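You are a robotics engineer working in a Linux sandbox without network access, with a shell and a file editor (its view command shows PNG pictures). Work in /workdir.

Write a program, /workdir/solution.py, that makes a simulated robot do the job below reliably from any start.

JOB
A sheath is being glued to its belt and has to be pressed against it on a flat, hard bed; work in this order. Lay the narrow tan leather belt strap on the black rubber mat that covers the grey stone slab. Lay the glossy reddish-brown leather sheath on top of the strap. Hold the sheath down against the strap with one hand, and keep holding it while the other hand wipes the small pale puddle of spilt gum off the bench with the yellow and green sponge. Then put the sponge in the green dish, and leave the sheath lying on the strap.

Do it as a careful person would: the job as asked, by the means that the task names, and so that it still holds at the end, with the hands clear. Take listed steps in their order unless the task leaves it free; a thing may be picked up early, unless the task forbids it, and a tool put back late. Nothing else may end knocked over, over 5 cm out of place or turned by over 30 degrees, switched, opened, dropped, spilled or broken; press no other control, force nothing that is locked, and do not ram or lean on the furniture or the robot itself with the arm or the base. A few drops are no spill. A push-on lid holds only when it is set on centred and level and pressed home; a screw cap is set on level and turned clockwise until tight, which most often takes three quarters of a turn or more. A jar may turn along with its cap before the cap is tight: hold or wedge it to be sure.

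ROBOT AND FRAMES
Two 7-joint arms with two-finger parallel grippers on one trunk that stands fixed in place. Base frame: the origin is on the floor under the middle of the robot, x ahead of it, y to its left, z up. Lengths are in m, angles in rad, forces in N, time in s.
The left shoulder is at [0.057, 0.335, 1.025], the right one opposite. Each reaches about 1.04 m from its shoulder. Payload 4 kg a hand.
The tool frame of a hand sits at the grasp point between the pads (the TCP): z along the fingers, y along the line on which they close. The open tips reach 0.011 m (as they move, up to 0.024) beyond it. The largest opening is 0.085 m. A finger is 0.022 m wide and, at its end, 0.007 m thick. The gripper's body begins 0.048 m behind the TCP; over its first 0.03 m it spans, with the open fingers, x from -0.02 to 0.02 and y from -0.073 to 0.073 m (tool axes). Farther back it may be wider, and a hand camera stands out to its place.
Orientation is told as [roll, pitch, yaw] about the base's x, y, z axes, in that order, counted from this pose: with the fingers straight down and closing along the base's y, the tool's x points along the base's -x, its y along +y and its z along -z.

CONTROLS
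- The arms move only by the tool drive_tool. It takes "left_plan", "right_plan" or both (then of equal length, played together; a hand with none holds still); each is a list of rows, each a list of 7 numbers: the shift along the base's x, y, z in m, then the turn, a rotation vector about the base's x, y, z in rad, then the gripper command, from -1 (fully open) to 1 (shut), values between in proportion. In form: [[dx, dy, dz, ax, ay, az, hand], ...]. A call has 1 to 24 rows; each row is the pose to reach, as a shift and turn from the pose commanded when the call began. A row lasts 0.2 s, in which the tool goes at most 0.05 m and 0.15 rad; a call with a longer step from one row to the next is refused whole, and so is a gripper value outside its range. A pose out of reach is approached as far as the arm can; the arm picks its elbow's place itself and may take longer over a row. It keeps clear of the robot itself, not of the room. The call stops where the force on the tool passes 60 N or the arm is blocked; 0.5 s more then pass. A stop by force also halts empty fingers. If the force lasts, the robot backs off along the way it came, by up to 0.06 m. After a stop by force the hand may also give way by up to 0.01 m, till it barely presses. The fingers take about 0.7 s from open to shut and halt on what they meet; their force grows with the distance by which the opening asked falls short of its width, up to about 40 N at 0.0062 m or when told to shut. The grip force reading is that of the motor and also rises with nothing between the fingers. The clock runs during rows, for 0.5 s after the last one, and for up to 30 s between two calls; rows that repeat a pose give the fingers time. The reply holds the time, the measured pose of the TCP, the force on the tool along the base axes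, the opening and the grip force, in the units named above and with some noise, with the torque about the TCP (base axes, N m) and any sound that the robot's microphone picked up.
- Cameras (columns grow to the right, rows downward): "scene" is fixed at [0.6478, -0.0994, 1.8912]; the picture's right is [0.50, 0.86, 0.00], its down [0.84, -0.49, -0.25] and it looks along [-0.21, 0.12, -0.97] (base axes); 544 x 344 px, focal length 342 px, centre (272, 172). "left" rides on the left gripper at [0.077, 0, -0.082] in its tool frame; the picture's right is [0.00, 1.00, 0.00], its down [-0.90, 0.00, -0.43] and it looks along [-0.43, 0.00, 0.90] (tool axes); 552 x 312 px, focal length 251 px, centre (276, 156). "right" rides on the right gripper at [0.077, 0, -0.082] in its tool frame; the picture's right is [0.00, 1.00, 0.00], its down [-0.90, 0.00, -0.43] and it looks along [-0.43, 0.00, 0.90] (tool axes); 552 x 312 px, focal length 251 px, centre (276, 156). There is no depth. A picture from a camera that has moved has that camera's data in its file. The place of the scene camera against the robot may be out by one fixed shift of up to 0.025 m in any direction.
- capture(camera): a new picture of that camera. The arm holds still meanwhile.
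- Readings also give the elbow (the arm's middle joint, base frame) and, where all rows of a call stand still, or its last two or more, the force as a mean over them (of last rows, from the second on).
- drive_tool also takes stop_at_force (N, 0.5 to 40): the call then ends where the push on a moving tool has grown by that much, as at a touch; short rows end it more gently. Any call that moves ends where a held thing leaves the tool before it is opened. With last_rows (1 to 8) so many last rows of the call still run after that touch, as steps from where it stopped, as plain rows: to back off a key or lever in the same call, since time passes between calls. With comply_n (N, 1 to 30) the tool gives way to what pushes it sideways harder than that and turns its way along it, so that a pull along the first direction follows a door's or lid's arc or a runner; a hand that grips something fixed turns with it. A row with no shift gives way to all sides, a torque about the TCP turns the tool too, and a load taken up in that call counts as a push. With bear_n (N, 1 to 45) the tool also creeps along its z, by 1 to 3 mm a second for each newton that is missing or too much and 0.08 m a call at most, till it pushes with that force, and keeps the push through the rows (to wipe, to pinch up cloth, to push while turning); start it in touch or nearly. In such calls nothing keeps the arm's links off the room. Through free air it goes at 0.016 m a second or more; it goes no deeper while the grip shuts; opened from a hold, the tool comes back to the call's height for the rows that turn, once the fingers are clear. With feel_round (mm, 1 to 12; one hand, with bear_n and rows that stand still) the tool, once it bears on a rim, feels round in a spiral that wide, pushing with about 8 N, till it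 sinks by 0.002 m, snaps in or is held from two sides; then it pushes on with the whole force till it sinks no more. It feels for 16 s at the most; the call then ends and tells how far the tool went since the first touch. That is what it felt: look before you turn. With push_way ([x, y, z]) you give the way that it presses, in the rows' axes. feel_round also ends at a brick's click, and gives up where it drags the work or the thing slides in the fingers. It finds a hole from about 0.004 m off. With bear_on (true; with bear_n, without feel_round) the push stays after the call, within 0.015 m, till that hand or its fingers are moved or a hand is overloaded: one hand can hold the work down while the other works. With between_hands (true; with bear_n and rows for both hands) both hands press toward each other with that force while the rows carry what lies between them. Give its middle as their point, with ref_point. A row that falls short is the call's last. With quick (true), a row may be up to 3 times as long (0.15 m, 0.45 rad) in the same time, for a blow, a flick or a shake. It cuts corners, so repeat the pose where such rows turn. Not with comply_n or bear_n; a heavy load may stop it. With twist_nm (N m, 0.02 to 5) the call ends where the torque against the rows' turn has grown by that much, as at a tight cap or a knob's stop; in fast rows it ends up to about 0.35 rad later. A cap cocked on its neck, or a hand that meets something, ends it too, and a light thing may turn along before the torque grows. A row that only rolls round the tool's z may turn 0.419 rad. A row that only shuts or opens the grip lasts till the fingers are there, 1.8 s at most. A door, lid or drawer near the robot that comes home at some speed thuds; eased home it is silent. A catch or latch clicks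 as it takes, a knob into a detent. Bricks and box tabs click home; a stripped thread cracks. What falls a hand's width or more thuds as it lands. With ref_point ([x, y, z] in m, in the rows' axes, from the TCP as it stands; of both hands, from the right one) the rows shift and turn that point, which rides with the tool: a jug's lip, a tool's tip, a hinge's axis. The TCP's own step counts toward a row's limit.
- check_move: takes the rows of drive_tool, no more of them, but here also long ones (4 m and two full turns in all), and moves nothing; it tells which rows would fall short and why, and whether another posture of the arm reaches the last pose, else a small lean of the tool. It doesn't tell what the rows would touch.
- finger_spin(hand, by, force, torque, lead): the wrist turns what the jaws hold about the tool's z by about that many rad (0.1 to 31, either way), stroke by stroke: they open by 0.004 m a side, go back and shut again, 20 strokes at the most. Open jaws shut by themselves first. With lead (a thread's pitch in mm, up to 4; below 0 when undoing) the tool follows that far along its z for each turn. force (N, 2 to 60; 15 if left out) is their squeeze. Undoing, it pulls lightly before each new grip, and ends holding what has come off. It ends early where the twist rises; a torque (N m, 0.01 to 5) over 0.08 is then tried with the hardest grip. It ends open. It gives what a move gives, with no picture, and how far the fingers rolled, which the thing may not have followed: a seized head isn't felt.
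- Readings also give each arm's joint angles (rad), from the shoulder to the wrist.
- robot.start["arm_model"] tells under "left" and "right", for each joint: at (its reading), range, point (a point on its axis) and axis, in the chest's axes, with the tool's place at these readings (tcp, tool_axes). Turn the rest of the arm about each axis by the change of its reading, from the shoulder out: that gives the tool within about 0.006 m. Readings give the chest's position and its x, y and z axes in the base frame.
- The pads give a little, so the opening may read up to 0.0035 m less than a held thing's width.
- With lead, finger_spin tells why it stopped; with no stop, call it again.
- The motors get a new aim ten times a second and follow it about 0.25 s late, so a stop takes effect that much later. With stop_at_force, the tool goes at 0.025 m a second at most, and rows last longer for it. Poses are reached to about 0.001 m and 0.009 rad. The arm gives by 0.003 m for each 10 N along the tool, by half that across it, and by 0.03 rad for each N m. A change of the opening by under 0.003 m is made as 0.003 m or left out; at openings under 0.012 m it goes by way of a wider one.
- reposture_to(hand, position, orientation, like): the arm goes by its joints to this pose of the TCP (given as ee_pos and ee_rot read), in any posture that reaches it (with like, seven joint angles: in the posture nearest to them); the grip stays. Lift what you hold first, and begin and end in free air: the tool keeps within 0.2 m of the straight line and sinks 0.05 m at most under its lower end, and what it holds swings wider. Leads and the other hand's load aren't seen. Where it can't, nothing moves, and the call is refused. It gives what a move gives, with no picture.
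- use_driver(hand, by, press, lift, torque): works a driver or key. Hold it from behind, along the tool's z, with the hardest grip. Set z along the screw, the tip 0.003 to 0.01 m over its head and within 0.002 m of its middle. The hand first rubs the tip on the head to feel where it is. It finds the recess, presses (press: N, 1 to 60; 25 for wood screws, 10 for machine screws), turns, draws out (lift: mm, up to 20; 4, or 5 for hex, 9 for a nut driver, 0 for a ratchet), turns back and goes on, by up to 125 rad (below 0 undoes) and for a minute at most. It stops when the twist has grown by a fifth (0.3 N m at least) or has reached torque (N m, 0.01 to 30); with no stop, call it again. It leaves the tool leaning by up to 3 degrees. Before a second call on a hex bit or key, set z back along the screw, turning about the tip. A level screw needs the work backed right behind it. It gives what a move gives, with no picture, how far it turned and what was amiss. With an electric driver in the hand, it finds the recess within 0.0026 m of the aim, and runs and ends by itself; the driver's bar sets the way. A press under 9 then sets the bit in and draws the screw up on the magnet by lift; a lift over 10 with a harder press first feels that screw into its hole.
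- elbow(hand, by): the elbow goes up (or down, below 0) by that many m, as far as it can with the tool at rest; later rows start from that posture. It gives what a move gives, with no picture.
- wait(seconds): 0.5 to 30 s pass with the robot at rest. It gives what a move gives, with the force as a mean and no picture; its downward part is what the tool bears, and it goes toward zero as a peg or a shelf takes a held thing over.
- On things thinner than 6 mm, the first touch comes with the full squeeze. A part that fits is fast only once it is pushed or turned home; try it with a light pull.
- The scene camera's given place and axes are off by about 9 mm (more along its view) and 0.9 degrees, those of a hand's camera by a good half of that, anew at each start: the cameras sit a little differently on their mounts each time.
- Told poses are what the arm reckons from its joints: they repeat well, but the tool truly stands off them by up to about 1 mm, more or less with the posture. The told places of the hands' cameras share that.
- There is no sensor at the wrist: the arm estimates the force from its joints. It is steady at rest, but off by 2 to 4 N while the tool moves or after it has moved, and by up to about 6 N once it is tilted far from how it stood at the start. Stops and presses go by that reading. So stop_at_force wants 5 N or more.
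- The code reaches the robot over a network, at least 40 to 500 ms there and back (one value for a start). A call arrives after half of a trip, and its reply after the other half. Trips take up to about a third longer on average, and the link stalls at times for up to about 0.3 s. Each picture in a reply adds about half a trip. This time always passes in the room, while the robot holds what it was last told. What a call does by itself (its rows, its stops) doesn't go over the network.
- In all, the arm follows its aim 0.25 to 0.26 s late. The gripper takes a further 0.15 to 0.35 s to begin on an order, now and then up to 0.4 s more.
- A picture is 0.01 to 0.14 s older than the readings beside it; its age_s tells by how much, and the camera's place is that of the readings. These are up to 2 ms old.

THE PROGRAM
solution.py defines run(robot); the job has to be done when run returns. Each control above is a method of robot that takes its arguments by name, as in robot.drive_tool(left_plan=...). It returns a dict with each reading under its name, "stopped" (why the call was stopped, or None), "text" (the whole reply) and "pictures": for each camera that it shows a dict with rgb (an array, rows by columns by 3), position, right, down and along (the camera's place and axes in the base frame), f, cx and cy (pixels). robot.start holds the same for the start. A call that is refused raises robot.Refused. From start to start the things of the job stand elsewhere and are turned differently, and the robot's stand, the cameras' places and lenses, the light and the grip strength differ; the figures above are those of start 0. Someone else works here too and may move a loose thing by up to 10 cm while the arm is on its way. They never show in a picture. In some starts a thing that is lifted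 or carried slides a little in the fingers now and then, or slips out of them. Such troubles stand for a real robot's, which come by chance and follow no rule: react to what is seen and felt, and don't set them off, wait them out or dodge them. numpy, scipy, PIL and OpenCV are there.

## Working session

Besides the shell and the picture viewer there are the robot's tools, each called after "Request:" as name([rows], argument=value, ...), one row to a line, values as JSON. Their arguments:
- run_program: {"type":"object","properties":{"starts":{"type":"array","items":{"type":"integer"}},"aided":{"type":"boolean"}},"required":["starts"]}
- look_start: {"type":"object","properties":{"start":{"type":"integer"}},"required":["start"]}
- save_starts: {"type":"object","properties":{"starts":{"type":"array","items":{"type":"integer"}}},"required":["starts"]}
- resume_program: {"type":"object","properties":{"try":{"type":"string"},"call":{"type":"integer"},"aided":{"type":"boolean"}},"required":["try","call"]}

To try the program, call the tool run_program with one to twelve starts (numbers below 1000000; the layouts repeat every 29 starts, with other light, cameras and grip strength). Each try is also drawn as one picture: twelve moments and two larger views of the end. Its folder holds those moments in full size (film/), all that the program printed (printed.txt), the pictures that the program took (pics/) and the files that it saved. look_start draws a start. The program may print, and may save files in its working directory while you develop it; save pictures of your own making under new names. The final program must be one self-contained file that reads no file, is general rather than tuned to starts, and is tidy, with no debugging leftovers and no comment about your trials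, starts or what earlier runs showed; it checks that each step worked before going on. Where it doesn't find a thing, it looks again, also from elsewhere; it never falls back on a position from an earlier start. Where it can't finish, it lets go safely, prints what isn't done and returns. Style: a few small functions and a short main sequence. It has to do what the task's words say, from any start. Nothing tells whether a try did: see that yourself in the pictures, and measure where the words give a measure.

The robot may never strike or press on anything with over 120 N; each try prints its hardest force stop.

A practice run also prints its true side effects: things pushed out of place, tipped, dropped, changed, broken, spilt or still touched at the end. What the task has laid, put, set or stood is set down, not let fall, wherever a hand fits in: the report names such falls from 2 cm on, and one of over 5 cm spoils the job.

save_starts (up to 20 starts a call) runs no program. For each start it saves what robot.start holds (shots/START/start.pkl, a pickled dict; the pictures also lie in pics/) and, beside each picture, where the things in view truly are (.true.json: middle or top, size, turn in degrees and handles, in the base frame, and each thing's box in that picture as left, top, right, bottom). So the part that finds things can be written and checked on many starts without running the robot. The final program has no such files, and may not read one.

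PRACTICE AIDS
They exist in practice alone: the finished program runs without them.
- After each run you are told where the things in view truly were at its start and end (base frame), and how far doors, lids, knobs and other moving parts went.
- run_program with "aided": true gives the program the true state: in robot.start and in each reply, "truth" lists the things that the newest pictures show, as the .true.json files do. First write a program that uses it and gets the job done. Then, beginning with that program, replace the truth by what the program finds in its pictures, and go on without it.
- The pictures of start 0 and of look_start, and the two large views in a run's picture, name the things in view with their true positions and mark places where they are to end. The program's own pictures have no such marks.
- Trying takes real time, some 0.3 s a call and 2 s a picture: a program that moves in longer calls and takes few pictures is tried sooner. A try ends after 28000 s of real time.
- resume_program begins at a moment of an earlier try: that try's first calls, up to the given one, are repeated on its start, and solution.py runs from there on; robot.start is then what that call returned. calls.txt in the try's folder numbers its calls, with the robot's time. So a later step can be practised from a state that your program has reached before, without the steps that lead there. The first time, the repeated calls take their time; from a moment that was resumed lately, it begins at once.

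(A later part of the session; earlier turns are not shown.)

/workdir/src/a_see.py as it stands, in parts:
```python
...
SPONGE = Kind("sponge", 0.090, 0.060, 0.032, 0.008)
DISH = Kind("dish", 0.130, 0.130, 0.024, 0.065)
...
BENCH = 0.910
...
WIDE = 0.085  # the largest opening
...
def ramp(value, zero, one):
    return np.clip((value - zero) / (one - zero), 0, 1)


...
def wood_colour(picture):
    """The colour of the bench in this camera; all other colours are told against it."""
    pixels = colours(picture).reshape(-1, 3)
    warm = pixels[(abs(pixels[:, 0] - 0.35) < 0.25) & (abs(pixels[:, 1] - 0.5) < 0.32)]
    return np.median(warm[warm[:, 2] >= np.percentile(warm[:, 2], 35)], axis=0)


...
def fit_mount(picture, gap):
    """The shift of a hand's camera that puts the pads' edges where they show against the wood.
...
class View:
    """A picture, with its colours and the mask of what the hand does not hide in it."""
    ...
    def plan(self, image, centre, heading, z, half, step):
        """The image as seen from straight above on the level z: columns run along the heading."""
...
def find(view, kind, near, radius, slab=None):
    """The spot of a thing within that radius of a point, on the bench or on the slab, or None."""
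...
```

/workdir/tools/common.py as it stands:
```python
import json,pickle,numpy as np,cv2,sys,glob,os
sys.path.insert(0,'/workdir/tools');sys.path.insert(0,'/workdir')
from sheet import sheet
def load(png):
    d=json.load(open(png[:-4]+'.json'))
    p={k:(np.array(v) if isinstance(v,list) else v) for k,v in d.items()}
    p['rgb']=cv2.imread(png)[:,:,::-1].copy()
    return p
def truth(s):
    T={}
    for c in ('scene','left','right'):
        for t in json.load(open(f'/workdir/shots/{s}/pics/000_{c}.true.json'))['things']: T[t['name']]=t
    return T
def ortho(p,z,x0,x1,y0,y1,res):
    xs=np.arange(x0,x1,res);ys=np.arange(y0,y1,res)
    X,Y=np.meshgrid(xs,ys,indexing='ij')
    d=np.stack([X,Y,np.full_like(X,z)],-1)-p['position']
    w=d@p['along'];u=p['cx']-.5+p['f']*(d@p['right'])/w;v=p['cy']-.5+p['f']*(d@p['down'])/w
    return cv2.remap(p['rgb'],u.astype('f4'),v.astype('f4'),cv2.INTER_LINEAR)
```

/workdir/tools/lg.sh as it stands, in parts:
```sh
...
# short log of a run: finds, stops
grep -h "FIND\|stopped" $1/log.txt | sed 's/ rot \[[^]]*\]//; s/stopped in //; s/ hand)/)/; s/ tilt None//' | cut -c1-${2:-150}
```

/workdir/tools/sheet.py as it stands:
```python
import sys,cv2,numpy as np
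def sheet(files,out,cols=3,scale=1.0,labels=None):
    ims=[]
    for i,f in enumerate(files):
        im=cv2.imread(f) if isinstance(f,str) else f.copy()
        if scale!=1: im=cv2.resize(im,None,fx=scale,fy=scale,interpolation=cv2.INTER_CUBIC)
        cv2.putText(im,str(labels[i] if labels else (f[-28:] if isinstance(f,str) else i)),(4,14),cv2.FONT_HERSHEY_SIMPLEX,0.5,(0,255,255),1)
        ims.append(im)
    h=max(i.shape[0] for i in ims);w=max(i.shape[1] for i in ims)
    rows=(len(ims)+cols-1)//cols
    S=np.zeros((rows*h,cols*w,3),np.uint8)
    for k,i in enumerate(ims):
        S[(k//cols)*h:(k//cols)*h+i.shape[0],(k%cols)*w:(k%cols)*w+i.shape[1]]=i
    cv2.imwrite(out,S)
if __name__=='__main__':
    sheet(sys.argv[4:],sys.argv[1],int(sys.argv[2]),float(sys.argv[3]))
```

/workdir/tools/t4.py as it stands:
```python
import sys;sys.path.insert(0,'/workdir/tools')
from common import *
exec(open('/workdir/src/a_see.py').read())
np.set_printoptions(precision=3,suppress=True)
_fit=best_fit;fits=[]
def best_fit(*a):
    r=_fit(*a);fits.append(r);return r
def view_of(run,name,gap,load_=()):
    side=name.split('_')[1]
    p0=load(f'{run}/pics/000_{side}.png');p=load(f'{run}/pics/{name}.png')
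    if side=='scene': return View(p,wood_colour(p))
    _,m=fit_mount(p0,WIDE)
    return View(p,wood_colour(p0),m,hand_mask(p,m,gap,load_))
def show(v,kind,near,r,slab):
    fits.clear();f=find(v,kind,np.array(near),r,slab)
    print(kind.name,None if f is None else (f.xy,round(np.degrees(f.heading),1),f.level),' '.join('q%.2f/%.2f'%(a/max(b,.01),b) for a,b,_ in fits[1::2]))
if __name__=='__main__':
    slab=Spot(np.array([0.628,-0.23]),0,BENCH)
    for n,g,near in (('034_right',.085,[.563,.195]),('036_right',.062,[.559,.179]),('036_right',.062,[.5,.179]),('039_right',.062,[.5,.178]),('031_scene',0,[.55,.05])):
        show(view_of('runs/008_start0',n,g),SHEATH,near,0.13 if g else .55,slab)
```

View /workdir/view/a.png

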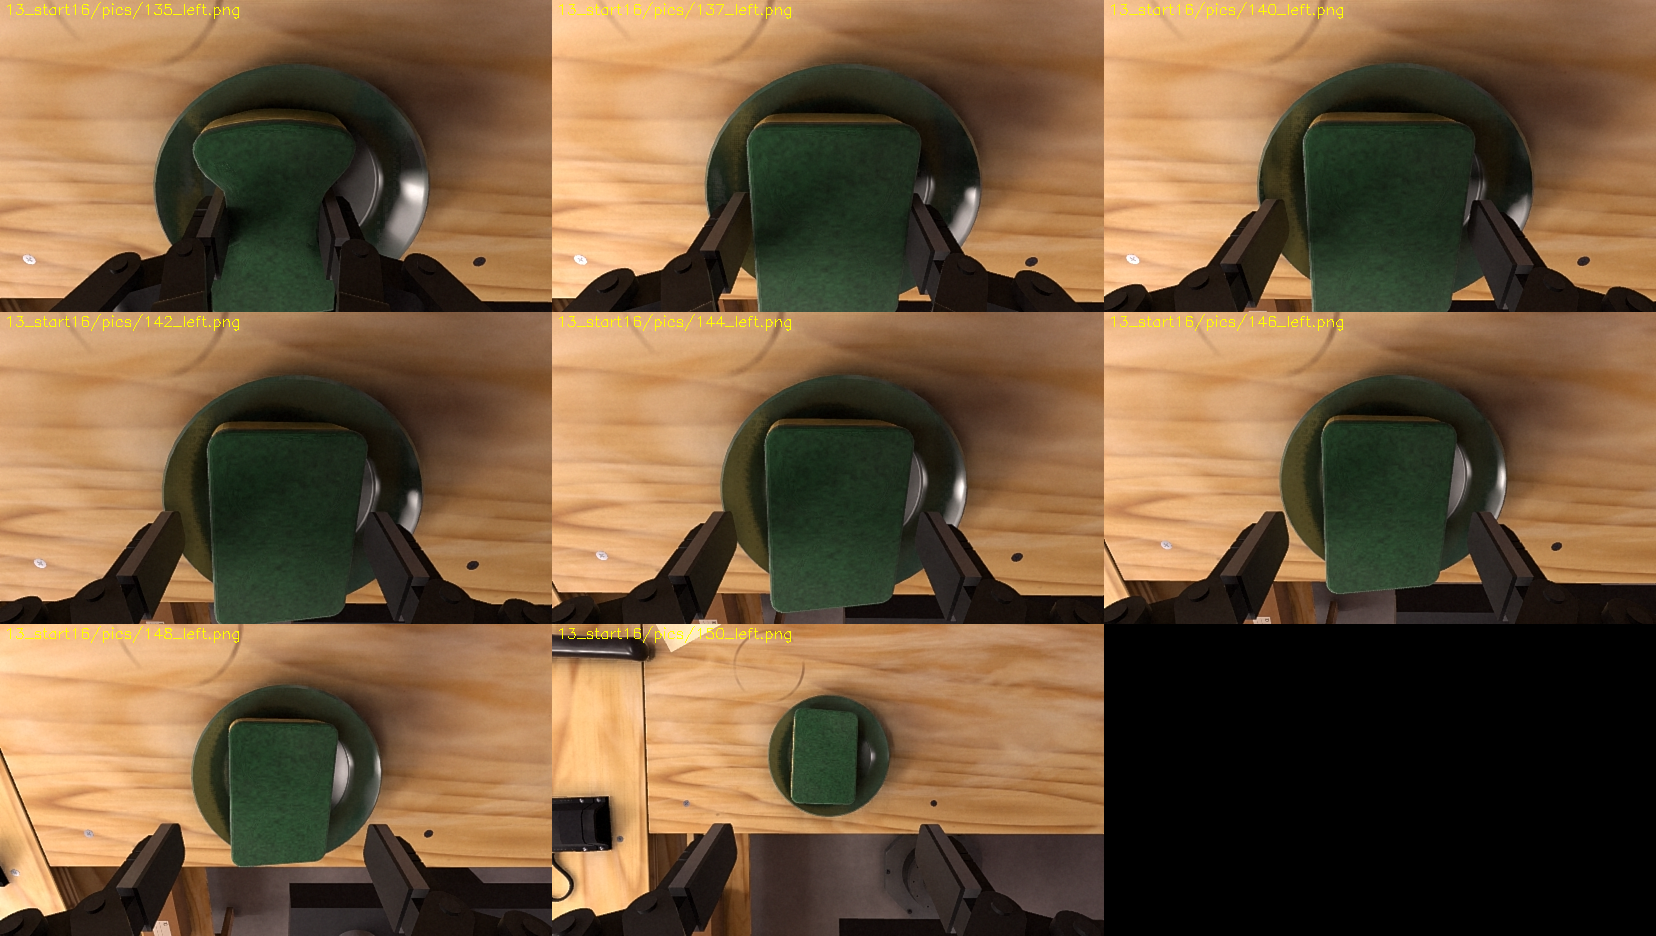

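```bash
cd /workdir && cat > tools/t6.py <<'E'
from t4 import *
ims=[];lab=[]
for run,f,c in (('011_start16','012_start16/pics/150_left',(.495,.481)),('011_start16','013_start16/pics/150_left',(.495,.481)),('011_start16','012_start16/pics/148_left',(.495,.481)),('011_start16','011_start16/pics/129_left',(.495,.481)),('011_start3','011_start3/pics/100_left',(.544,.266)),('011_start3','011_start3/pics/096_left',(.544,.266)),('011_start0','011_start0/pics/121_left',(.499,.32)),('011_start20','011_start20/pics/122_left',(.537,.358))):
    p0=load(f'runs/{run}/pics/000_left.png');_,m=fit_mount(p0,WIDE);w=wood_colour(p0)
    p=load('runs/'+f+'.png');v=View(p,w,m);c=np.array(c)
    P=lambda a:v.plan(a,c,0,BENCH+.03,90,0.001)
    cm=lambda a,x,y:cv2.applyColorMap(np.uint8(ramp(P(a),x,y)*255),cv2.COLORMAP_JET)
    ims.append(np.vstack([P(p['rgb'])[:,:,::-1].astype('u1'),cm(v.red,0,-1),cm(v.yellow,-.5,.3),cm(v.yellow-v.red,0,.8),cm(v.light,-1.5,.2)]));lab.append(f[-20:-5])
sheet(ims,'view/a.png',8,1.1,lab)
E
python3 tools/t6.py
```

```text
(no output)
```

View /workdir/view/a.png

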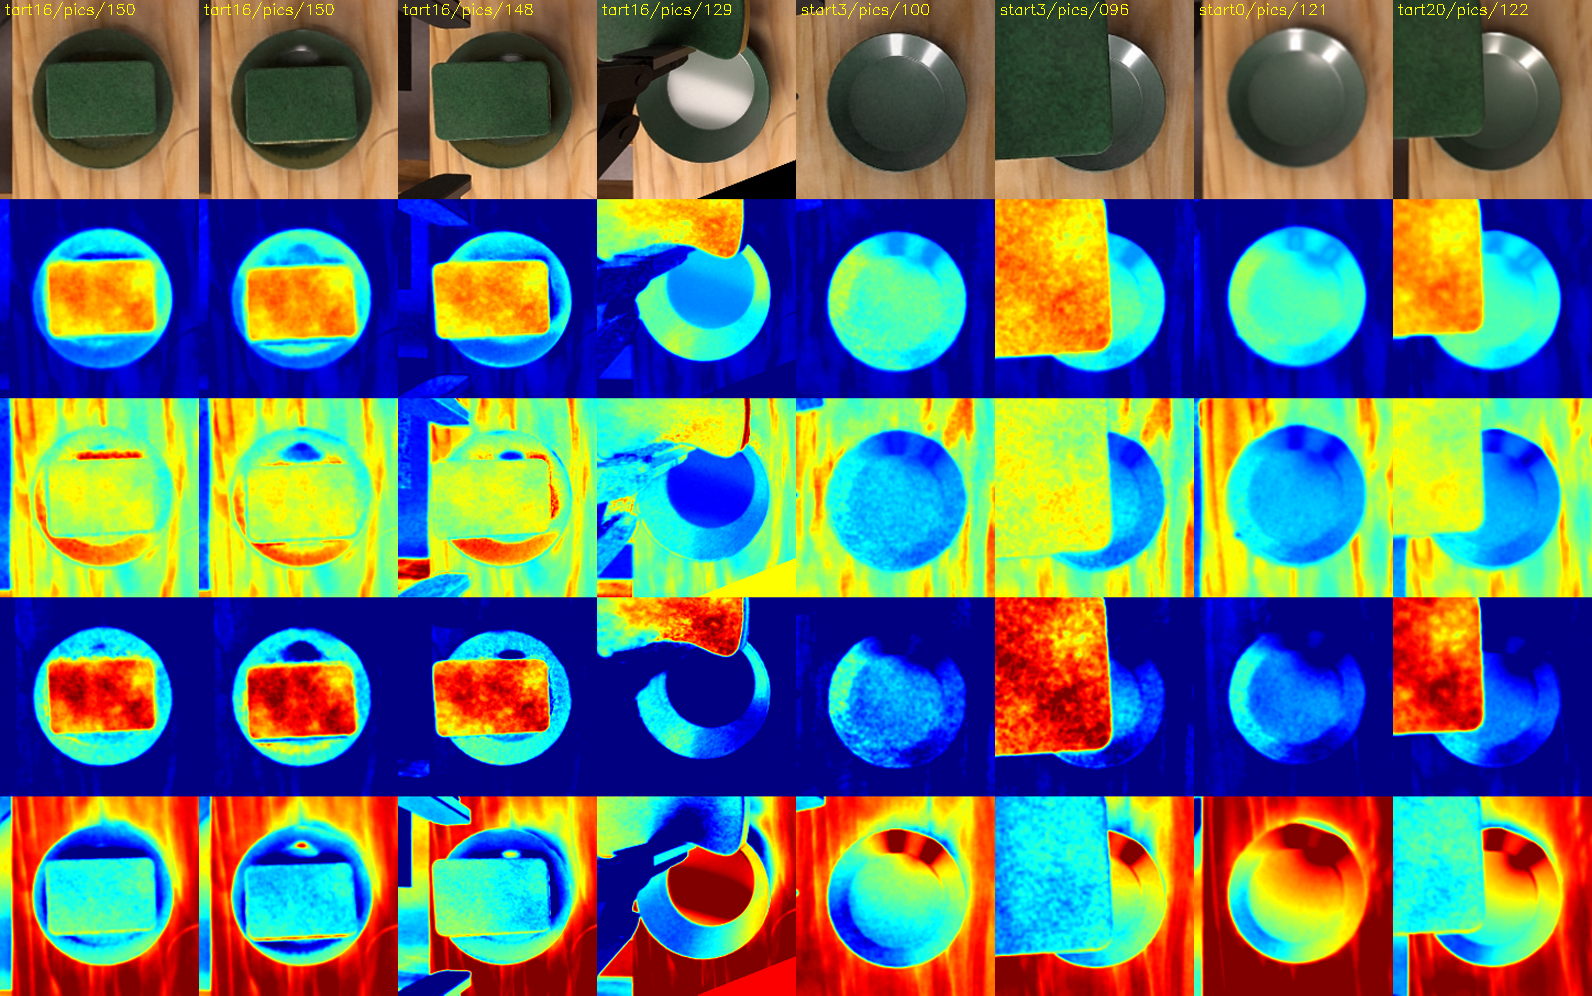

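```bash
cd /workdir && cat > tools/t7.py <<'E'
from t4 import *
for s in range(29):
    T=truth(s);o='%2d'%s
    for cam in ('scene','left','right'):
        p=load(f'shots/{s}/pics/000_{cam}.png');v=View(p,wood_colour(p))
        for k,n in ((SPONGE,'sponge'),(DISH,'green dish')):
            if cam!='scene' : 
                c=np.array(T[n]['centre'][:2])
            else:
                f=find(v,k,np.array(T[n]['centre'][:2]),0.06)
                if f is None: continue
                c=f.xy
            h=15 if k is SPONGE else 45
            seen=v.plan(v.seen,c,0,BENCH+k.height,h,.001)
            if seen.min()<1: continue
            g=v.plan(v.yellow-v.red,c,0,BENCH+k.height,h,.001)
            o+=' | %s %s %.2f %.2f %.2f'%(cam[0],k.name[:2],*np.percentile(g,[10,50,90]))
    print(o)
import re
for run in sorted(glob.glob('runs/011_*')):
    w=wood_colour(load(run+'/pics/000_left.png'));T=truth(int(run.split('start')[1]))
    for f in sorted(glob.glob(run+'/pics/*left.png'))[1:6]:
        p=load(f);v=View(p,w);c=np.array(T['sponge']['centre'][:2])
        if v.plan(v.seen,c,0,.942,15,.001).min()<1: continue
        print(f,np.percentile(v.plan(v.yellow-v.red,c,0,.942,15,.001),[10,50,90]))
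E
python3 tools/t7.py
```

```text
 0 | s sp 0.71 0.75 0.79 | s di -0.08 0.07 0.21 | l sp -0.26 -0.23 -0.20 | l di 0.08 0.24 0.37 | r sp 0.37 0.40 0.44
 1 | s sp 0.72 0.75 0.78 | s di -0.08 0.06 0.24 | l sp -0.25 -0.22 -0.20 | l di 0.13 0.23 0.36 | r sp 0.45 0.50 0.52 | r di -0.01 0.09 0.27
 2 | s sp 0.71 0.75 0.79 | s di -0.07 0.11 0.20 | l sp -0.23 -0.22 0.25 | l di -0.25 0.13 0.35 | r sp 0.33 0.37 0.42
 3 | s sp 0.71 0.74 0.77 | s di -0.07 0.09 0.20 | l sp -0.28 -0.23 -0.21 | l di 0.03 0.30 0.38 | r sp 0.42 0.46 0.49
 4 | s sp 0.72 0.77 0.81 | s di -0.09 0.03 0.22 | l sp 0.33 0.36 0.39 | l di 0.04 0.21 0.35 | r sp 0.36 0.39 0.41
 5 | s sp 0.70 0.75 0.78 | s di -0.07 0.08 0.23 | l sp -0.24 -0.22 -0.21 | l di 0.00 0.26 0.37 | r sp 0.43 0.45 0.47 | r di 0.01 0.15 0.29
 6 | s sp 0.69 0.73 0.76 | s di -0.07 0.10 0.21 | l sp 0.33 0.42 0.43 | l di -0.22 0.21 0.34 | r sp -0.27 0.34 0.49
 7 | s sp 0.70 0.76 0.83 | s di -0.07 0.10 0.23 | l sp -0.29 -0.23 -0.21 | l di 0.07 0.27 0.37 | r sp 0.34 0.40 0.42
 8 | s sp 0.72 0.77 0.81 | s di -0.09 0.04 0.21 | l sp -0.28 -0.24 -0.21 | l di 0.02 0.15 0.28 | r sp 0.37 0.43 0.46
 9 | s sp 0.71 0.75 0.80 | s di -0.06 0.14 0.24 | l sp 0.33 0.37 0.40 | l di 0.06 0.20 0.34 | r sp 0.42 0.45 0.48
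10 | s sp 0.72 0.76 0.79 | s di -0.09 0.04 0.24 | l sp -0.28 -0.22 -0.03 | r sp 0.40 0.43 0.44
11 | s sp 0.72 0.75 0.78 | s di -0.05 0.14 0.23 | l sp -0.23 -0.22 -0.10 | l di -0.22 0.21 0.32 | r sp 0.43 0.46 0.49
12 | s sp 0.72 0.75 0.77 | s di -0.08 0.06 0.21 | l sp -0.31 -0.23 -0.22 | l di 0.03 0.17 0.30 | r sp 0.34 0.37 0.40
13 | s sp 0.74 0.77 0.80 | s di -0.07 0.03 0.23 | l sp -0.26 -0.24 -0.21 | l di -0.02 0.28 0.38 | r sp -0.23 -0.18 0.29
14 | s sp 0.70 0.74 0.79 | s di -0.09 0.10 0.25 | l sp -0.22 0.01 0.35 | l di -0.26 -0.21 0.33 | r sp 0.36 0.38 0.39
15 | s sp 0.70 0.76 0.82 | s di -0.07 0.09 0.24 | l sp 0.05 0.31 0.35 | l di 0.04 0.19 0.34
16 | s sp 0.71 0.75 0.77 | s di -0.07 0.13 0.23 | l sp -0.23 0.08 0.41 | l di 0.01 0.19 0.31 | r sp 0.39 0.45 0.51
17 | s sp 0.73 0.76 0.80 | s di -0.08 0.04 0.21 | l sp -0.30 -0.28 -0.26 | l di -0.00 0.22 0.34 | r sp 0.16 0.39 0.44
18 | s sp 0.76 0.79 0.81 | s di 0.04 0.22 0.29 | l sp -0.24 -0.22 -0.19 | l di -0.27 -0.21 0.33 | r sp 0.38 0.40 0.42
19 | s sp 0.71 0.75 0.79 | s di -0.08 0.08 0.24 | l sp -0.07 0.34 0.42 | l di -0.25 -0.00 0.34 | r sp 0.41 0.44 0.47
20 | s sp 0.69 0.74 0.78 | s di -0.09 0.10 0.25 | l sp 0.10 0.32 0.36 | l di -0.22 0.23 0.36 | r sp 0.35 0.37 0.40
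21 | s sp 0.71 0.75 0.79 | s di -0.06 0.12 0.23 | l sp -0.25 -0.21 -0.18 | l di -0.18 0.25 0.37 | r sp 0.38 0.40 0.41
22 | s sp 0.72 0.75 0.79 | s di 0.04 0.20 0.25 | l sp 0.34 0.40 0.43 | l di -0.05 0.25 0.36 | r sp 0.36 0.38 0.40
23 | s sp 0.70 0.76 0.81 | s di -0.09 0.05 0.22 | l sp -0.19 0.32 0.35 | l di -0.13 0.29 0.37
24 | s sp 0.74 0.78 0.81 | s di 0.00 0.19 0.25 | l sp 0.34 0.37 0.39 | l di 0.07 0.23 0.34
25 | s sp 0.72 0.76 0.79 | s di -0.08 0.04 0.20 | l sp 0.21 0.34 0.38 | l di -0.25 0.14 0.33 | r sp 0.37 0.40 0.41
26 | s sp 0.73 0.77 0.80 | s di -0.02 0.16 0.25 | l sp 0.37 0.40 0.42 | l di -0.24 0.14 0.35 | r sp 0.42 0.44 0.47
27 | s sp 0.72 0.75 0.78 | s di -0.09 0.08 0.24 | l sp -0.30 0.19 0.32 | l di 0.11 0.26 0.35 | r sp 0.36 0.38 0.41
28 | s sp 0.71 0.75 0.79 | s di -0.08 0.12 0.21 | l sp 0.34 0.36 0.39 | l di -0.28 -0.22 0.34 | r sp 0.25 0.37 0.40
runs/011_start0/pics/085_left.png [0.719 0.754 0.804]
runs/011_start0/pics/088_left.png [0.647 0.693 0.746]
runs/011_start16/pics/054_left.png [0.656 0.695 0.755]
runs/011_start20/pics/081_left.png [0.702 0.742 0.792]
runs/011_start20/pics/084_left.png [0.709 0.756 0.813]
runs/011_start3/pics/067_left.png [0.684 0.738 0.791]
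runs/011_start3/pics/070_left.png [0.661 0.721 0.785]
```

```bash
cd /workdir && f(){ sed 's/ tilt None//; s/stopped in //; s/ hand)/)/' $1 | cut -c1-175; }; f runs/011_start0/log.txt | sed -n 10,42p; echo ====; f runs/011_start16/log.txt | sed -n 10,100p | grep -v capture
```

```text
   FIND strap scene [0.531 0.126] 4 0.910 q0.78/1.00 q0.31/1.00 ERR 4.6 16.3 -0.5 true [0.528, 0.109, 0.912] tilt 0
8 t24 r 10 [0.4818, 0.1211, 1.101] rot [0.0, 0.42, -3.06] F [-0.2, 0.6, 0.4] gap 0.0851 0.1  
9 capture right
   FIND strap hand [0.529 0.108] 4 0.910 q0.89/1.00 q0.62/1.00 ERR 0.8 -0.7 -0.5 true [0.528, 0.109, 0.912] tilt 0
10 t28 r 4 [0.5283, 0.1094, 1.0109] rot [0.0, 0.0, -3.06] F [-0.9, -0.9, -0.2] gap 0.0439 0.0  
11 capture right
   FIND strap hand [0.531 0.109] 4 0.910 q0.87/0.95 q0.18/0.71 ERR 2.8 -0.7 -0.5 true [0.528, 0.109, 0.912] tilt 0
12 t31 r 1 [0.5301, 0.1083, 1.0118] rot [0.0, 0.0, -3.07] F [-0.6, 0.0, -0.5] gap 0.0439 0.1  
13 t36 r 22 [0.5312, 0.1082, 0.9353] rot [0.0, 0.0, -3.06] F [-0.8, 0.2, 1.4] gap 0.0439 0.1  row 22 (right): touch
14 t37 r 1 [0.5316, 0.1085, 0.9376] rot [-0.0, -0.0, -3.06] F [-0.3, 0.1, -0.4] gap 0.0439 0.0  
15 t39 r 2 [0.5314, 0.1085, 0.9375] rot [-0.0, -0.0, -3.06] F [0.0, 0.5, 0.3] gap 0.0 30.3  
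16 t41 r 2 [0.5314, 0.1085, 0.9374] rot [-0.0, -0.0, -3.06] F [-0.1, 0.5, -0.1] gap 0.0301 0.1  
17 t42 r 4 [0.531, 0.1085, 0.9975] rot [-0.0, -0.0, -3.07] F [0.7, 0.3, -1.9] gap 0.0301 0.1  
18 t44 l 1 [0.3704, 0.48, 1.1601] rot [0.0, 0.0, 3.14] F [-1.1, 2.5, 1.0] gap 0.0851 0.1  
19 t44 r 1 [0.5312, 0.1091, 1.0105] rot [-0.0, -0.0, -3.06] F [-0.2, -0.3, -1.4] gap 0.0301 0.0  
20 t46 r 4 [0.4803, 0.1037, 1.1009] rot [-0.0, 0.42, -3.06] F [-0.3, 0.2, -1.1] gap 0.0851 0.0  
21 capture right
   FIND strap hand [0.623 0.1  ] 6 0.910 q0.93/0.84 q0.64/0.97 ERR 0.8 -1.6 -0.5 true [0.622, 0.101, 0.912] tilt 0
22 t50 r 3 [0.5741, 0.0939, 1.1004] rot [0.0, 0.42, -3.03] F [-0.3, -0.4, -0.1] gap 0.0851 0.2  
23 capture right
   FIND strap hand [0.622 0.099] 6 0.910 q0.87/1.00 q0.35/0.96 ERR -0.2 -1.6 -1.0 true [0.622, 0.101, 0.912] tilt 0
24 t54 r 4 [0.6218, 0.0997, 1.0116] rot [0.0, 0.2, -3.04] F [-0.9, 0.4, -0.1] gap 0.0439 0.1  
25 capture right
   FIND strap hand [0.623 0.101] 6 0.910 q0.88/1.00 q0.33/0.34 ERR 0.8 -0.6 -1.0 true [0.622, 0.101, 0.912] tilt 0
26 t56 r 1 [0.6226, 0.1006, 1.0115] rot [0.0, 0.22, -3.04] F [-0.5, 0.5, -0.4] gap 0.0439 0.0  
27 t62 r 22 [0.623, 0.101, 0.9338] rot [0.0, 0.22, -3.04] F [-0.1, -0.2, 1.4] gap 0.0445 0.1  row 22 (right): touch
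28 t62 r 1 [0.6238, 0.1003, 0.9357] rot [0.0, 0.22, -3.04] F [0.4, 0.0, -0.2] gap 0.0439 0.0  
29 t64 r 2 [0.6237, 0.1005, 0.936] rot [0.0, 0.22, -3.04] F [0.4, 0.0, -0.1] gap 0.0248 39.5  
30 t66 r 4 [0.6235, 0.1003, 1.0109] rot [0.0, 0.22, -3.04] F [-0.4, 1.0, -0.8] gap 0.0248 39.8  
31 t69 r 12 [0.6122, -0.2461, 1.022] rot [-0.0, 0.22, 3.13] F [0.1, 1.4, -0.5] gap 0.0248 39.9  
32 t73 r 16 [0.6117, -0.2458, 0.9767] rot [-0.0, 0.22, 3.13] F [-0.9, 0.4, 2.7] gap 0.0248 39.8  row 14 (right): touch
33 t75 r 2 [0.6117, -0.2458, 0.9767] rot [-0.0, 0.22, 3.13] F [-0.4, 0.4, 1.7] gap 0.0409 0.0  
34 t76 r 3 [0.6117, -0.2461, 1.0369] rot [-0.0, 0.22, 3.13] F [-1.5, 0.2, -0.8] gap 0.0409 0.0  
====
   FIND slab hand [ 0.628 -0.224] 0 0.910 q0.61/0.95 ERR 2.8 6.2 0.5 true [0.625, -0.23, 0.927] tilt 0
   FIND strap scene [0.567 0.062] -0 0.910 q0.86/1.00 q0.55/1.00 ERR 8.4 -47.9 -0.5 true [0.559, 0.11, 0.912] tilt 0
10 t24 r 9 [0.517, 0.0628, 1.0997] rot [-0.0, 0.41, 3.13] F [1.3, -0.6, 0.0] gap 0.0851 0.0  
   FIND strap hand [0.561 0.112] 0 0.910 q0.87/1.00 q0.26/1.00 ERR 2.0 2.0 0.0 true [0.559, 0.11, 0.912] tilt 0
12 t26 r 4 [0.561, 0.1113, 1.0123] rot [0.0, 0.08, -3.14] F [0.4, -2.1, -0.3] gap 0.0439 0.0  
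   FIND strap hand [0.564 0.112] -0 0.910 q0.88/0.98 q0.48/0.81 ERR 5.0 2.0 -0.5 true [0.559, 0.11, 0.912] tilt 0
14 t28 r 1 [0.5636, 0.1118, 1.0116] rot [-0.0, 0.08, 3.13] F [0.8, -1.5, -3.0] gap 0.0439 0.2  
15 t34 r 22 [0.5641, 0.1122, 0.9329] rot [0.0, 0.07, 3.13] F [0.2, -1.4, -1.3] gap 0.0439 0.0  row 22 (right): touch
16 t34 r 1 [0.5641, 0.1123, 0.9348] rot [0.0, 0.07, 3.13] F [1.0, -1.0, -2.2] gap 0.0439 0.2  
17 t36 r 2 [0.5644, 0.1111, 0.938] rot [-0.0, 0.07, 3.13] F [-0.1, -1.5, 0.5] gap 0.0 33.1  row 2 (right): the held thing left the tool; the commanded pose is now the measured
18 t38 r 2 [0.5644, 0.1111, 0.9379] rot [-0.0, 0.07, 3.13] F [1.8, -1.1, 0.2] gap 0.0299 0.0  
19 t39 r 4 [0.5649, 0.1107, 0.9972] rot [-0.0, 0.07, 3.13] F [0.2, -1.3, -1.4] gap 0.0299 0.0  
20 t40 l 1 [0.3702, 0.4801, 1.1601] rot [0.0, 0.0, -3.14] F [0.8, -0.1, -1.1] gap 0.0851 0.1  
21 t41 r 1 [0.5603, 0.1069, 1.0122] rot [-0.0, 0.07, 3.13] F [0.9, -2.4, -0.9] gap 0.0299 0.1  
22 t42 r 3 [0.5141, 0.112, 1.1] rot [0.0, 0.42, 3.13] F [-0.7, -1.7, -1.0] gap 0.0851 0.0  
   FIND strap hand [0.562 0.133] 1 0.910 q0.85/1.00 q0.26/1.00 ERR 3.0 2.0 0.0 true [0.559, 0.131, 0.912] tilt 0
24 t46 r 4 [0.5615, 0.1334, 1.0118] rot [-0.0, 0.15, -3.12] F [0.7, -1.4, -1.8] gap 0.0444 0.1  
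   FIND strap hand [0.561 0.133] 1 0.910 q0.81/1.00 q0.54/0.99 ERR 2.0 2.0 0.0 true [0.559, 0.131, 0.912] tilt 0
26 t48 r 1 [0.5612, 0.1328, 1.0122] rot [-0.0, 0.13, -3.12] F [0.4, -2.0, -0.6] gap 0.0444 0.0  
27 t53 r 22 [0.5613, 0.133, 0.9332] rot [0.0, 0.12, -3.12] F [1.1, -0.5, 1.4] gap 0.0444 0.0  row 22 (right): touch
28 t54 r 1 [0.5611, 0.1331, 0.9351] rot [0.0, 0.12, -3.12] F [2.4, 0.0, 0.4] gap 0.0444 0.1  
29 t56 r 2 [0.5612, 0.1331, 0.9353] rot [0.0, 0.12, -3.12] F [2.3, 0.2, 0.6] gap 0.0248 41.0  
30 t57 r 4 [0.5565, 0.1283, 1.0119] rot [0.0, 0.12, -3.12] F [0.5, -0.9, -1.9] gap 0.0248 40.8  
31 t60 r 13 [0.6074, -0.2434, 1.0213] rot [-0.0, 0.12, -3.14] F [0.6, -0.5, -1.7] gap 0.0248 41.1  
32 t64 r 16 [0.6081, -0.2439, 0.9761] rot [-0.0, 0.12, -3.13] F [0.4, 0.1, -0.8] gap 0.0248 40.1  row 15 (right): touch
33 t65 r 2 [0.6081, -0.2439, 0.9761] rot [-0.0, 0.12, -3.13] F [0.7, 0.1, -1.5] gap 0.0407 0.0  
34 t67 r 4 [0.6079, -0.2445, 1.0361] rot [-0.0, 0.12, -3.13] F [0.6, -0.9, -0.6] gap 0.0407 0.1  
35 t68 r 3 [0.5576, -0.2434, 1.1409] rot [0.0, 0.42, -3.14] F [0.2, -0.2, -0.7] gap 0.0851 0.1  
   FIND strap hand [ 0.609 -0.242] 0 0.951 q0.00/-0.00 q0.99/1.00 ERR 2.8 3.2 -0.5 true [0.606, -0.245, 0.953] tilt 0
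   FIND sheath scene [0.614 0.21 ] -78 0.910 q0.80/0.90 q0.69/0.90 ERR 48.1 -1.3 0.5 true [0.606, 0.257, 0.919] tilt 0
38 t76 r 14 [0.563, 0.1222, 1.0999] rot [0.0, 0.42, -1.37] F [0.0, -2.2, -0.4] gap 0.0851 0.1  
   FIND sheath hand [0.6   0.254] -78 0.910 q0.72/0.78 q0.47/0.68 ERR 2.0 -6.1 0.5 true [0.606, 0.257, 0.919] tilt 0
40 t81 r 17 [0.3693, -0.2506, 1.1601] rot [0.0, 0.01, 3.14] F [1.6, -1.7, -1.7] gap 0.0851 0.0  
41 t84 l 10 [0.4979, 0.1074, 1.1505] rot [0.0, 0.42, 3.14] F [0.7, 0.7, 0.1] gap 0.0851 0.1  
43 t89 l 14 [0.5998, 0.2527, 1.0117] rot [-0.0, 0.0, 1.77] F [-1.2, 1.2, -0.8] gap 0.0623 0.0  
   FIND sheath hand [0.621 0.197] -77 0.910 q0.91/0.64 q0.51/0.49 ERR 62.2 0.6 2.0 true [0.606, 0.257, 0.919] tilt 0
45 t91 l 2 [0.6206, 0.1966, 1.0115] rot [0.0, -0.0, 1.8] F [-1.4, 1.1, -0.7] gap 0.0623 0.0  
   FIND sheath hand [0.62  0.192] -78 0.910 q0.38/0.87 q0.06/0.66 ERR 66.2 1.2 0.5 true [0.606, 0.257, 0.919] tilt 0
47 t93 l 1 [0.6207, 0.1924, 1.0132] rot [-0.0, 0.0, 1.77] F [-1.1, -0.1, -0.4] gap 0.0623 0.1  
48 t98 l 22 [0.6209, 0.192, 0.929] rot [0.0, -0.0, 1.77] F [-2.1, 1.3, 2.0] gap 0.0623 0.1  row 22 (left): touch
49 t99 l 1 [0.6209, 0.1921, 0.9325] rot [0.0, -0.0, 1.78] F [-1.3, 0.9, -0.6] gap 0.0623 0.0  
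50 t101 l 2 [0.6209, 0.192, 0.9326] rot [0.0, -0.0, 1.78] F [-1.3, 0.9, -0.4] gap 0.0453 40.3  
51 t102 l 4 [0.6203, 0.1917, 1.0118] rot [0.0, 0.0, 1.77] F [0.3, 0.5, -0.3] gap 0.0453 40.9  
52 t105 l 11 [0.5397, 0.0911, 1.0126] rot [-0.01, -0.0, 3.14] F [0.6, 1.4, -2.2] gap 0.0453 40.6  
53 t110 l 22 [0.5404, 0.0901, 0.9325] rot [0.0, 0.0, 3.14] F [-0.4, 0.8, -0.1] gap 0.0453 40.5  row 22 (left): touch
54 t112 l 2 [0.5404, 0.0901, 0.9325] rot [0.01, 0.0, 3.14] F [0.4, 1.0, -0.1] gap 0.0616 0.0  
55 t113 l 3 [0.5399, 0.0902, 0.9931] rot [0.01, 0.0, 3.14] F [0.2, 0.8, -1.2] gap 0.0616 0.1  
56 t114 l 4 [0.5402, 0.0898, 1.0591] rot [0.01, 0.0, -3.14] F [-0.1, -0.1, -0.5] gap 0.0616 0.1  
57 t117 l 11 [0.3696, 0.4801, 1.1602] rot [0.0, 0.0, -3.14] F [0.2, -0.4, 0.3] gap 0.0616 0.1  
58 t121 r 14 [0.5394, 0.0904, 1.0119] rot [0.0, -0.0, 3.14] F [0.9, -2.3, 0.1] gap 0.0621 0.1  
   FIND sheath hand [0.476 0.091] -2 0.910 q0.68/0.84 q0.24/0.67 ERR 3.8 1.3 -1.5 true [0.472, 0.09, 0.919] tilt 0
60 t123 r 3 [0.4765, 0.0909, 1.0121] rot [-0.0, 0.01, 3.12] F [0.5, -0.2, -2.0] gap 0.0621 0.0  
   FIND sheath hand [0.473 0.09 ] -1 0.910 q0.84/0.80 q0.51/0.59 ERR 0.8 0.2 -1.0 true [0.472, 0.09, 0.919] tilt 0
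62 t125 r 1 [0.4728, 0.0906, 1.012] rot [0.0, 0.0, 3.12] F [1.2, -1.2, -1.4] gap 0.0621 0.0  
63 t130 r 22 [0.4731, 0.0901, 0.9284] rot [-0.0, -0.0, 3.13] F [1.6, -1.3, 2.4] gap 0.0623 1.1  
64 t131 r 2 [0.4728, 0.0898, 0.9285] rot [0.0, -0.0, 3.13] F [0.0, -1.5, 1.1] gap 0.0621 0.8  row 2 (right): touch
65 t132 r 1 [0.4727, 0.0898, 0.9317] rot [-0.0, -0.0, 3.13] F [1.3, -0.6, -3.6] gap 0.0621 0.1  
66 t134 r 2 [0.4724, 0.0906, 0.9325] rot [0.0, -0.0, 3.13] F [0.3, -1.2, 0.8] gap 0.0432 40.5  
67 t135 r 4 [0.4726, 0.0898, 1.0112] rot [0.0, -0.0, 3.13] F [0.0, -2.2, -3.9] gap 0.0432 40.1  
68 t138 r 10 [0.6081, -0.174, 1.0208] rot [0.0, -0.0, -3.13] F [1.7, -0.9, -3.0] gap 0.0432 40.2  
   FIND strap hand [ 0.609 -0.243] 1 0.951 q0.00/-0.00 q1.00/0.64 ERR 2.8 2.2 0.0 true [0.606, -0.245, 0.953] tilt 0
70 t140 r 3 [0.609, -0.2438, 1.0258] rot [-0.01, -0.0, -3.14] F [1.1, -1.2, -2.2] gap 0.0432 39.7  
71 t144 r 16 [0.6088, -0.2433, 0.977] rot [0.0, -0.0, -3.14] F [-0.3, -1.3, -0.4] gap 0.0432 39.7  row 15 (right): touch
72 t145 r 2 [0.6088, -0.2433, 0.9769] rot [0.0, -0.0, -3.14] F [-0.2, -1.1, -1.3] gap 0.0596 0.0  
73 t146 r 3 [0.6085, -0.2433, 1.0368] rot [0.0, -0.0, -3.14] F [2.8, -2.1, -1.2] gap 0.0596 0.1  
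74 t148 r 4 [0.5592, -0.2439, 1.144] rot [0.0, 0.42, -3.13] F [0.9, 0.2, -2.7] gap 0.0851 0.0  
   FIND sheath hand [ 0.612 -0.243] 2 0.951 q0.83/0.85 q0.92/0.84 ERR 4.8 0.4 1.0 true [0.607, -0.244, 0.964] tilt 0
76 t151 r 4 [0.6112, -0.2448, 1.0355] rot [-0.0, -0.0, -3.14] F [1.3, -0.4, -0.4] gap 0.0 29.5  
77 t152 r 2 [0.6112, -0.2448, 1.0354] rot [-0.0, -0.0, -3.14] F [1.2, -0.4, -0.2] gap 0.0 30.2  
78 t156 r 13 [0.6123, -0.2436, 0.9947] rot [0.0, 0.0, -3.13] F [0.9, -0.9, -0.4] gap 0.0 30.8  row 13 (right): touch
79 t158 r 8 [0.6121, -0.2437, 0.9943] rot [0.0, 0.02, -3.13] F [-3.0, -0.3, 15.1] gap 0.0 31.0 hold15 
   FIND dish scene [0.502 0.442] 0 0.910 q0.76/1.00 ERR 7.0 -39.0 0.0 true [0.495, 0.481, 0.922] tilt 0
81 t160 l 4 [0.4524, 0.4425, 1.0992] rot [0.0, 0.42, -3.14] F [0.4, 1.3, -0.9] gap 0.0851 0.0 hold15 
```

```bash
cd /workdir && f(){ sed 's/ tilt None//; s/stopped in //; s/ hand)/)/' $1 | cut -c1-175; }; f runs/011_start20/log.txt | sed -n 28,98p | grep -v capture
```

```text
   FIND strap hand [ 0.656 -0.24 ] -0 0.951 q-0.00/0.00 q0.98/1.00 ERR 1.0 1.0 -0.5 true [0.655, -0.241, 0.953] tilt 0
   FIND sheath scene [0.617 0.194] 0 0.910 q0.84/0.87 q0.72/0.88 ERR 7.1 13.9 0.5 true [0.61, 0.18, 0.919] tilt 0
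24 t54 r 11 [0.552, 0.1732, 1.0998] rot [0.0, 0.42, -3.14] F [1.2, 0.7, 0.3] gap 0.0852 0.1  
   FIND sheath hand [0.608 0.18 ] 0 0.910 q0.77/0.85 q0.25/0.89 ERR -2.0 -0.0 0.0 true [0.61, 0.18, 0.919] tilt 0
26 t57 r 4 [0.6086, 0.1799, 1.0115] rot [0.0, 0.42, -3.14] F [1.8, -0.7, 0.6] gap 0.0624 0.1  
   FIND sheath hand [0.606 0.179] 0 0.910 q0.79/0.73 q0.54/0.47 ERR -4.0 -1.0 0.0 true [0.61, 0.18, 0.919] tilt 0
28 t59 r 1 [0.6057, 0.1791, 1.0123] rot [-0.0, 0.4, 3.14] F [1.9, 0.5, -0.3] gap 0.0624 0.0  
29 t64 r 22 [0.6056, 0.1798, 0.9319] rot [0.0, 0.4, -3.14] F [0.3, -0.1, 1.6] gap 0.0624 0.2  row 22 (right): touch
30 t65 r 1 [0.6061, 0.1785, 0.9352] rot [-0.0, 0.4, -3.14] F [0.3, 0.7, 0.7] gap 0.0624 0.1  
31 t67 r 2 [0.606, 0.1785, 0.9355] rot [0.0, 0.4, -3.14] F [-0.3, 0.6, 0.6] gap 0.0428 23.9  
32 t69 r 4 [0.606, 0.1786, 1.0118] rot [0.0, 0.4, -3.14] F [1.2, 0.2, -0.1] gap 0.0184 1.8  row 4 (right): the held thing left the tool; the commanded pose is now the measured
33 t70 r 2 [0.6058, 0.1789, 1.0118] rot [0.0, 0.4, -3.14] F [1.1, 0.1, 0.1] gap 0.0348 0.0  
34 t72 r 4 [0.585, 0.1541, 1.0716] rot [0.0, 0.4, -3.14] F [0.6, -0.7, 0.2] gap 0.0348 0.1  
35 t72 l 1 [0.3696, 0.4803, 1.16] rot [0.0, 0.0, -3.14] F [-0.5, 1.0, 1.5] gap 0.0852 0.0  
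36 t74 r 2 [0.5482, 0.1685, 1.1006] rot [-0.0, 0.42, 3.14] F [1.1, 0.0, -0.1] gap 0.0852 0.2  
   FIND sheath hand [0.607 0.185] 8 0.910 q0.75/0.87 q0.25/0.90 ERR -2.1 0.5 0.5 true [0.609, 0.185, 0.919] tilt 0
38 t77 r 4 [0.6071, 0.185, 1.0119] rot [0.01, 0.37, -3.0] F [2.2, -0.1, 0.0] gap 0.0624 0.0  
   FIND sheath hand [0.604 0.184] 8 0.910 q0.82/0.76 q0.57/0.49 ERR -5.1 -0.5 0.5 true [0.609, 0.185, 0.919] tilt 0
40 t79 r 1 [0.6036, 0.1846, 1.0112] rot [-0.0, 0.37, -2.99] F [2.1, 0.1, -0.5] gap 0.0624 0.1  
41 t84 r 22 [0.6047, 0.1831, 0.9316] rot [0.0, 0.38, -3.0] F [0.8, 0.3, 1.3] gap 0.0624 0.1  row 22 (right): touch
42 t85 r 1 [0.6046, 0.183, 0.9348] rot [0.0, 0.38, -3.0] F [1.1, 0.5, 0.2] gap 0.0624 0.1  
43 t87 r 2 [0.6046, 0.1831, 0.9353] rot [0.0, 0.38, -3.0] F [1.4, 0.4, 0.1] gap 0.0432 24.0  
44 t89 r 4 [0.6046, 0.1829, 1.0113] rot [0.0, 0.38, -3.0] F [1.1, 0.5, -1.4] gap 0.0432 23.6  
45 t92 r 12 [0.6556, -0.1716, 1.0218] rot [0.0, 0.38, -3.14] F [0.4, -0.4, 0.0] gap 0.0432 23.1  
   FIND strap hand [ 0.656 -0.243] 0 0.951 q-0.01/0.00 q0.99/0.62 ERR 1.0 -2.0 0.5 true [0.655, -0.241, 0.953] tilt 0
47 t94 r 3 [0.6563, -0.2416, 1.0242] rot [-0.0, 0.38, 3.14] F [1.0, 0.4, -1.1] gap 0.0432 24.2  
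48 t97 r 15 [0.6564, -0.2424, 0.9796] rot [-0.0, 0.38, 3.14] F [-0.1, -0.3, 0.5] gap 0.0432 24.0  row 14 (right): touch
49 t99 r 2 [0.6564, -0.2424, 0.9796] rot [-0.0, 0.38, 3.14] F [0.3, -0.3, 0.0] gap 0.0596 0.0  
50 t100 r 4 [0.6564, -0.2421, 1.0399] rot [0.0, 0.37, -3.14] F [0.0, 0.9, -0.2] gap 0.0596 0.1  
51 t102 r 3 [0.6057, -0.2427, 1.1441] rot [0.0, 0.42, 3.14] F [1.1, 0.0, -0.8] gap 0.0852 0.1  
   FIND sheath hand [ 0.659 -0.243] -1 0.951 q0.87/0.86 q0.97/0.83 ERR -2.0 -1.0 -1.0 true [0.661, -0.242, 0.964] tilt 0
53 t105 r 4 [0.6593, -0.2413, 1.035] rot [-0.0, -0.0, 3.14] F [-0.1, -0.5, -0.4] gap 0.0 13.9  
54 t106 r 2 [0.6593, -0.2413, 1.0351] rot [-0.0, -0.0, 3.14] F [-0.1, -0.5, -0.5] gap 0.0 13.9  
55 t109 r 13 [0.6587, -0.2424, 0.9945] rot [0.0, -0.0, -3.14] F [-0.1, 0.3, 0.4] gap 0.0 13.8  row 13 (right): touch
56 t111 r 8 [0.6587, -0.2425, 0.9943] rot [-0.0, 0.0, -3.14] F [-2.6, -0.2, 14.7] gap 0.0 14.2 hold15 
   FIND dish scene [0.544 0.372] 0 0.910 q0.73/1.00 ERR 7.0 14.0 0.0 true [0.537, 0.358, 0.922] tilt 0
58 t113 l 5 [0.4939, 0.3717, 1.1004] rot [0.0, 0.42, -3.14] F [0.4, 1.2, 1.9] gap 0.0852 0.2 hold14 
   FIND dish hand [0.539 0.358] 0 0.910 q0.92/1.00 ERR 2.0 0.0 0.0 true [0.537, 0.358, 0.922] tilt 0
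   FIND gum scene [0.569 0.034] 0 0.910 q0.86/1.00 
61 t116 l 9 [0.52, 0.0338, 1.0994] rot [-0.0, 0.42, -3.14] F [0.3, 0.2, 2.3] gap 0.0852 0.1 hold14 
   FIND gum hand [0.56 0.02] 0 0.910 q0.87/1.00 
   FIND sponge scene [0.764 0.04 ] -83 0.910 q0.99/1.00 q0.91/1.00 ERR -13.3 10.6 0.5 true [0.755, 0.025, 0.926]
64 t122 l 12 [0.6851, 0.1023, 1.1002] rot [-0.0, 0.42, 1.7] F [-1.3, 1.7, 2.9] gap 0.0852 0.0 hold14 
   FIND sponge hand [0.756 0.022] -82 0.910 q1.00/1.00 q0.56/1.00 ERR 3.2 0.3 0.5 true [0.755, 0.025, 0.926]
66 t124 l 6 [0.7561, 0.0225, 0.9898] rot [-0.07, 0.48, 1.71] F [-0.7, 0.9, 4.0] gap 0.0804 0.1 hold14 
   FIND sponge hand [0.756 0.022] -83 0.910 q1.00/1.00 q0.35/0.89 ERR 3.2 0.3 -0.0 true [0.755, 0.025, 0.926]
68 t126 l 1 [0.7552, 0.0208, 0.9901] rot [-0.08, 0.48, 1.69] F [-0.4, 1.9, 3.2] gap 0.0804 0.0 hold14 
69 t129 l 11 [0.7564, 0.0225, 0.9463] rot [-0.08, 0.48, 1.69] F [-0.4, 1.0, 2.9] gap 0.0804 0.0 hold15 
70 t131 l 2 [0.7558, 0.0226, 0.9503] rot [-0.08, 0.47, 1.68] F [-1.0, 2.1, 6.6] gap 0.0412 6.2 hold14 
71 t133 l 2 [0.756, 0.0222, 0.987] rot [-0.08, 0.47, 1.68] F [0.1, 0.9, 2.6] gap 0.0404 4.3 hold15 
73 t138 l 12 [0.5608, 0.02, 0.9889] rot [0.0, 0.47, -3.14] F [-0.9, -0.6, 1.2] gap 0.0416 4.3 hold15 
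74 t141 l 13 [0.5607, 0.0193, 0.9502] rot [0.0, 0.47, -3.14] F [-1.5, 0.9, 6.1] gap 0.042 5.5 hold14 row 13 (left): touch
75 t146 l 22 [0.5736, 0.0254, 0.9507] rot [0.0, 0.48, 3.14] F [2.0, -0.2, 5.8] gap 0.0416 5.3 hold14 
76 t151 l 22 [0.5846, 0.0295, 0.9504] rot [0.0, 0.48, 3.14] F [0.8, 2.3, 5.7] gap 0.042 5.7 hold14 
77 t152 l 2 [0.5622, 0.0212, 0.9503] rot [0.0, 0.48, 3.14] F [2.4, 1.8, 6.4] gap 0.042 5.4 hold14 
78 t153 l 2 [0.5603, 0.0198, 0.9879] rot [0.0, 0.47, 3.14] F [-0.7, 0.5, 2.7] gap 0.0412 3.7 hold14 
79 t155 l 4 [0.5595, 0.1305, 0.9896] rot [-0.0, 0.47, -3.14] F [0.1, 0.5, 2.0] gap 0.0412 4.7 hold14 
```

```bash
cd /workdir && ls runs/011_start16/pics/*.png | xargs -n1 basename | tr '\n' ' '; python3 tools/sheet.py view/a.png 2 1.3 $(ls runs/011_start16/pics/*left.png | sed -n 2,4p) $(ls runs/011_start16/pics/*right.png | sed -n 8p)
```

```text
000_left.png 000_right.png 000_scene.png 004_scene.png 008_right.png 010_right.png 011_scene.png 014_right.png 016_right.png 029_right.png 032_right.png 046_right.png 047_scene.png 050_right.png 054_left.png 057_left.png 059_left.png 076_right.png 078_right.png 088_right.png 095_right.png 101_scene.png 103_left.png 104_scene.png 106_left.png 107_scene.png 109_left.png 111_left.png 127_left.png 129_left.png 136_left.png 138_scene.png 140_left.png 143_right.png 
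```

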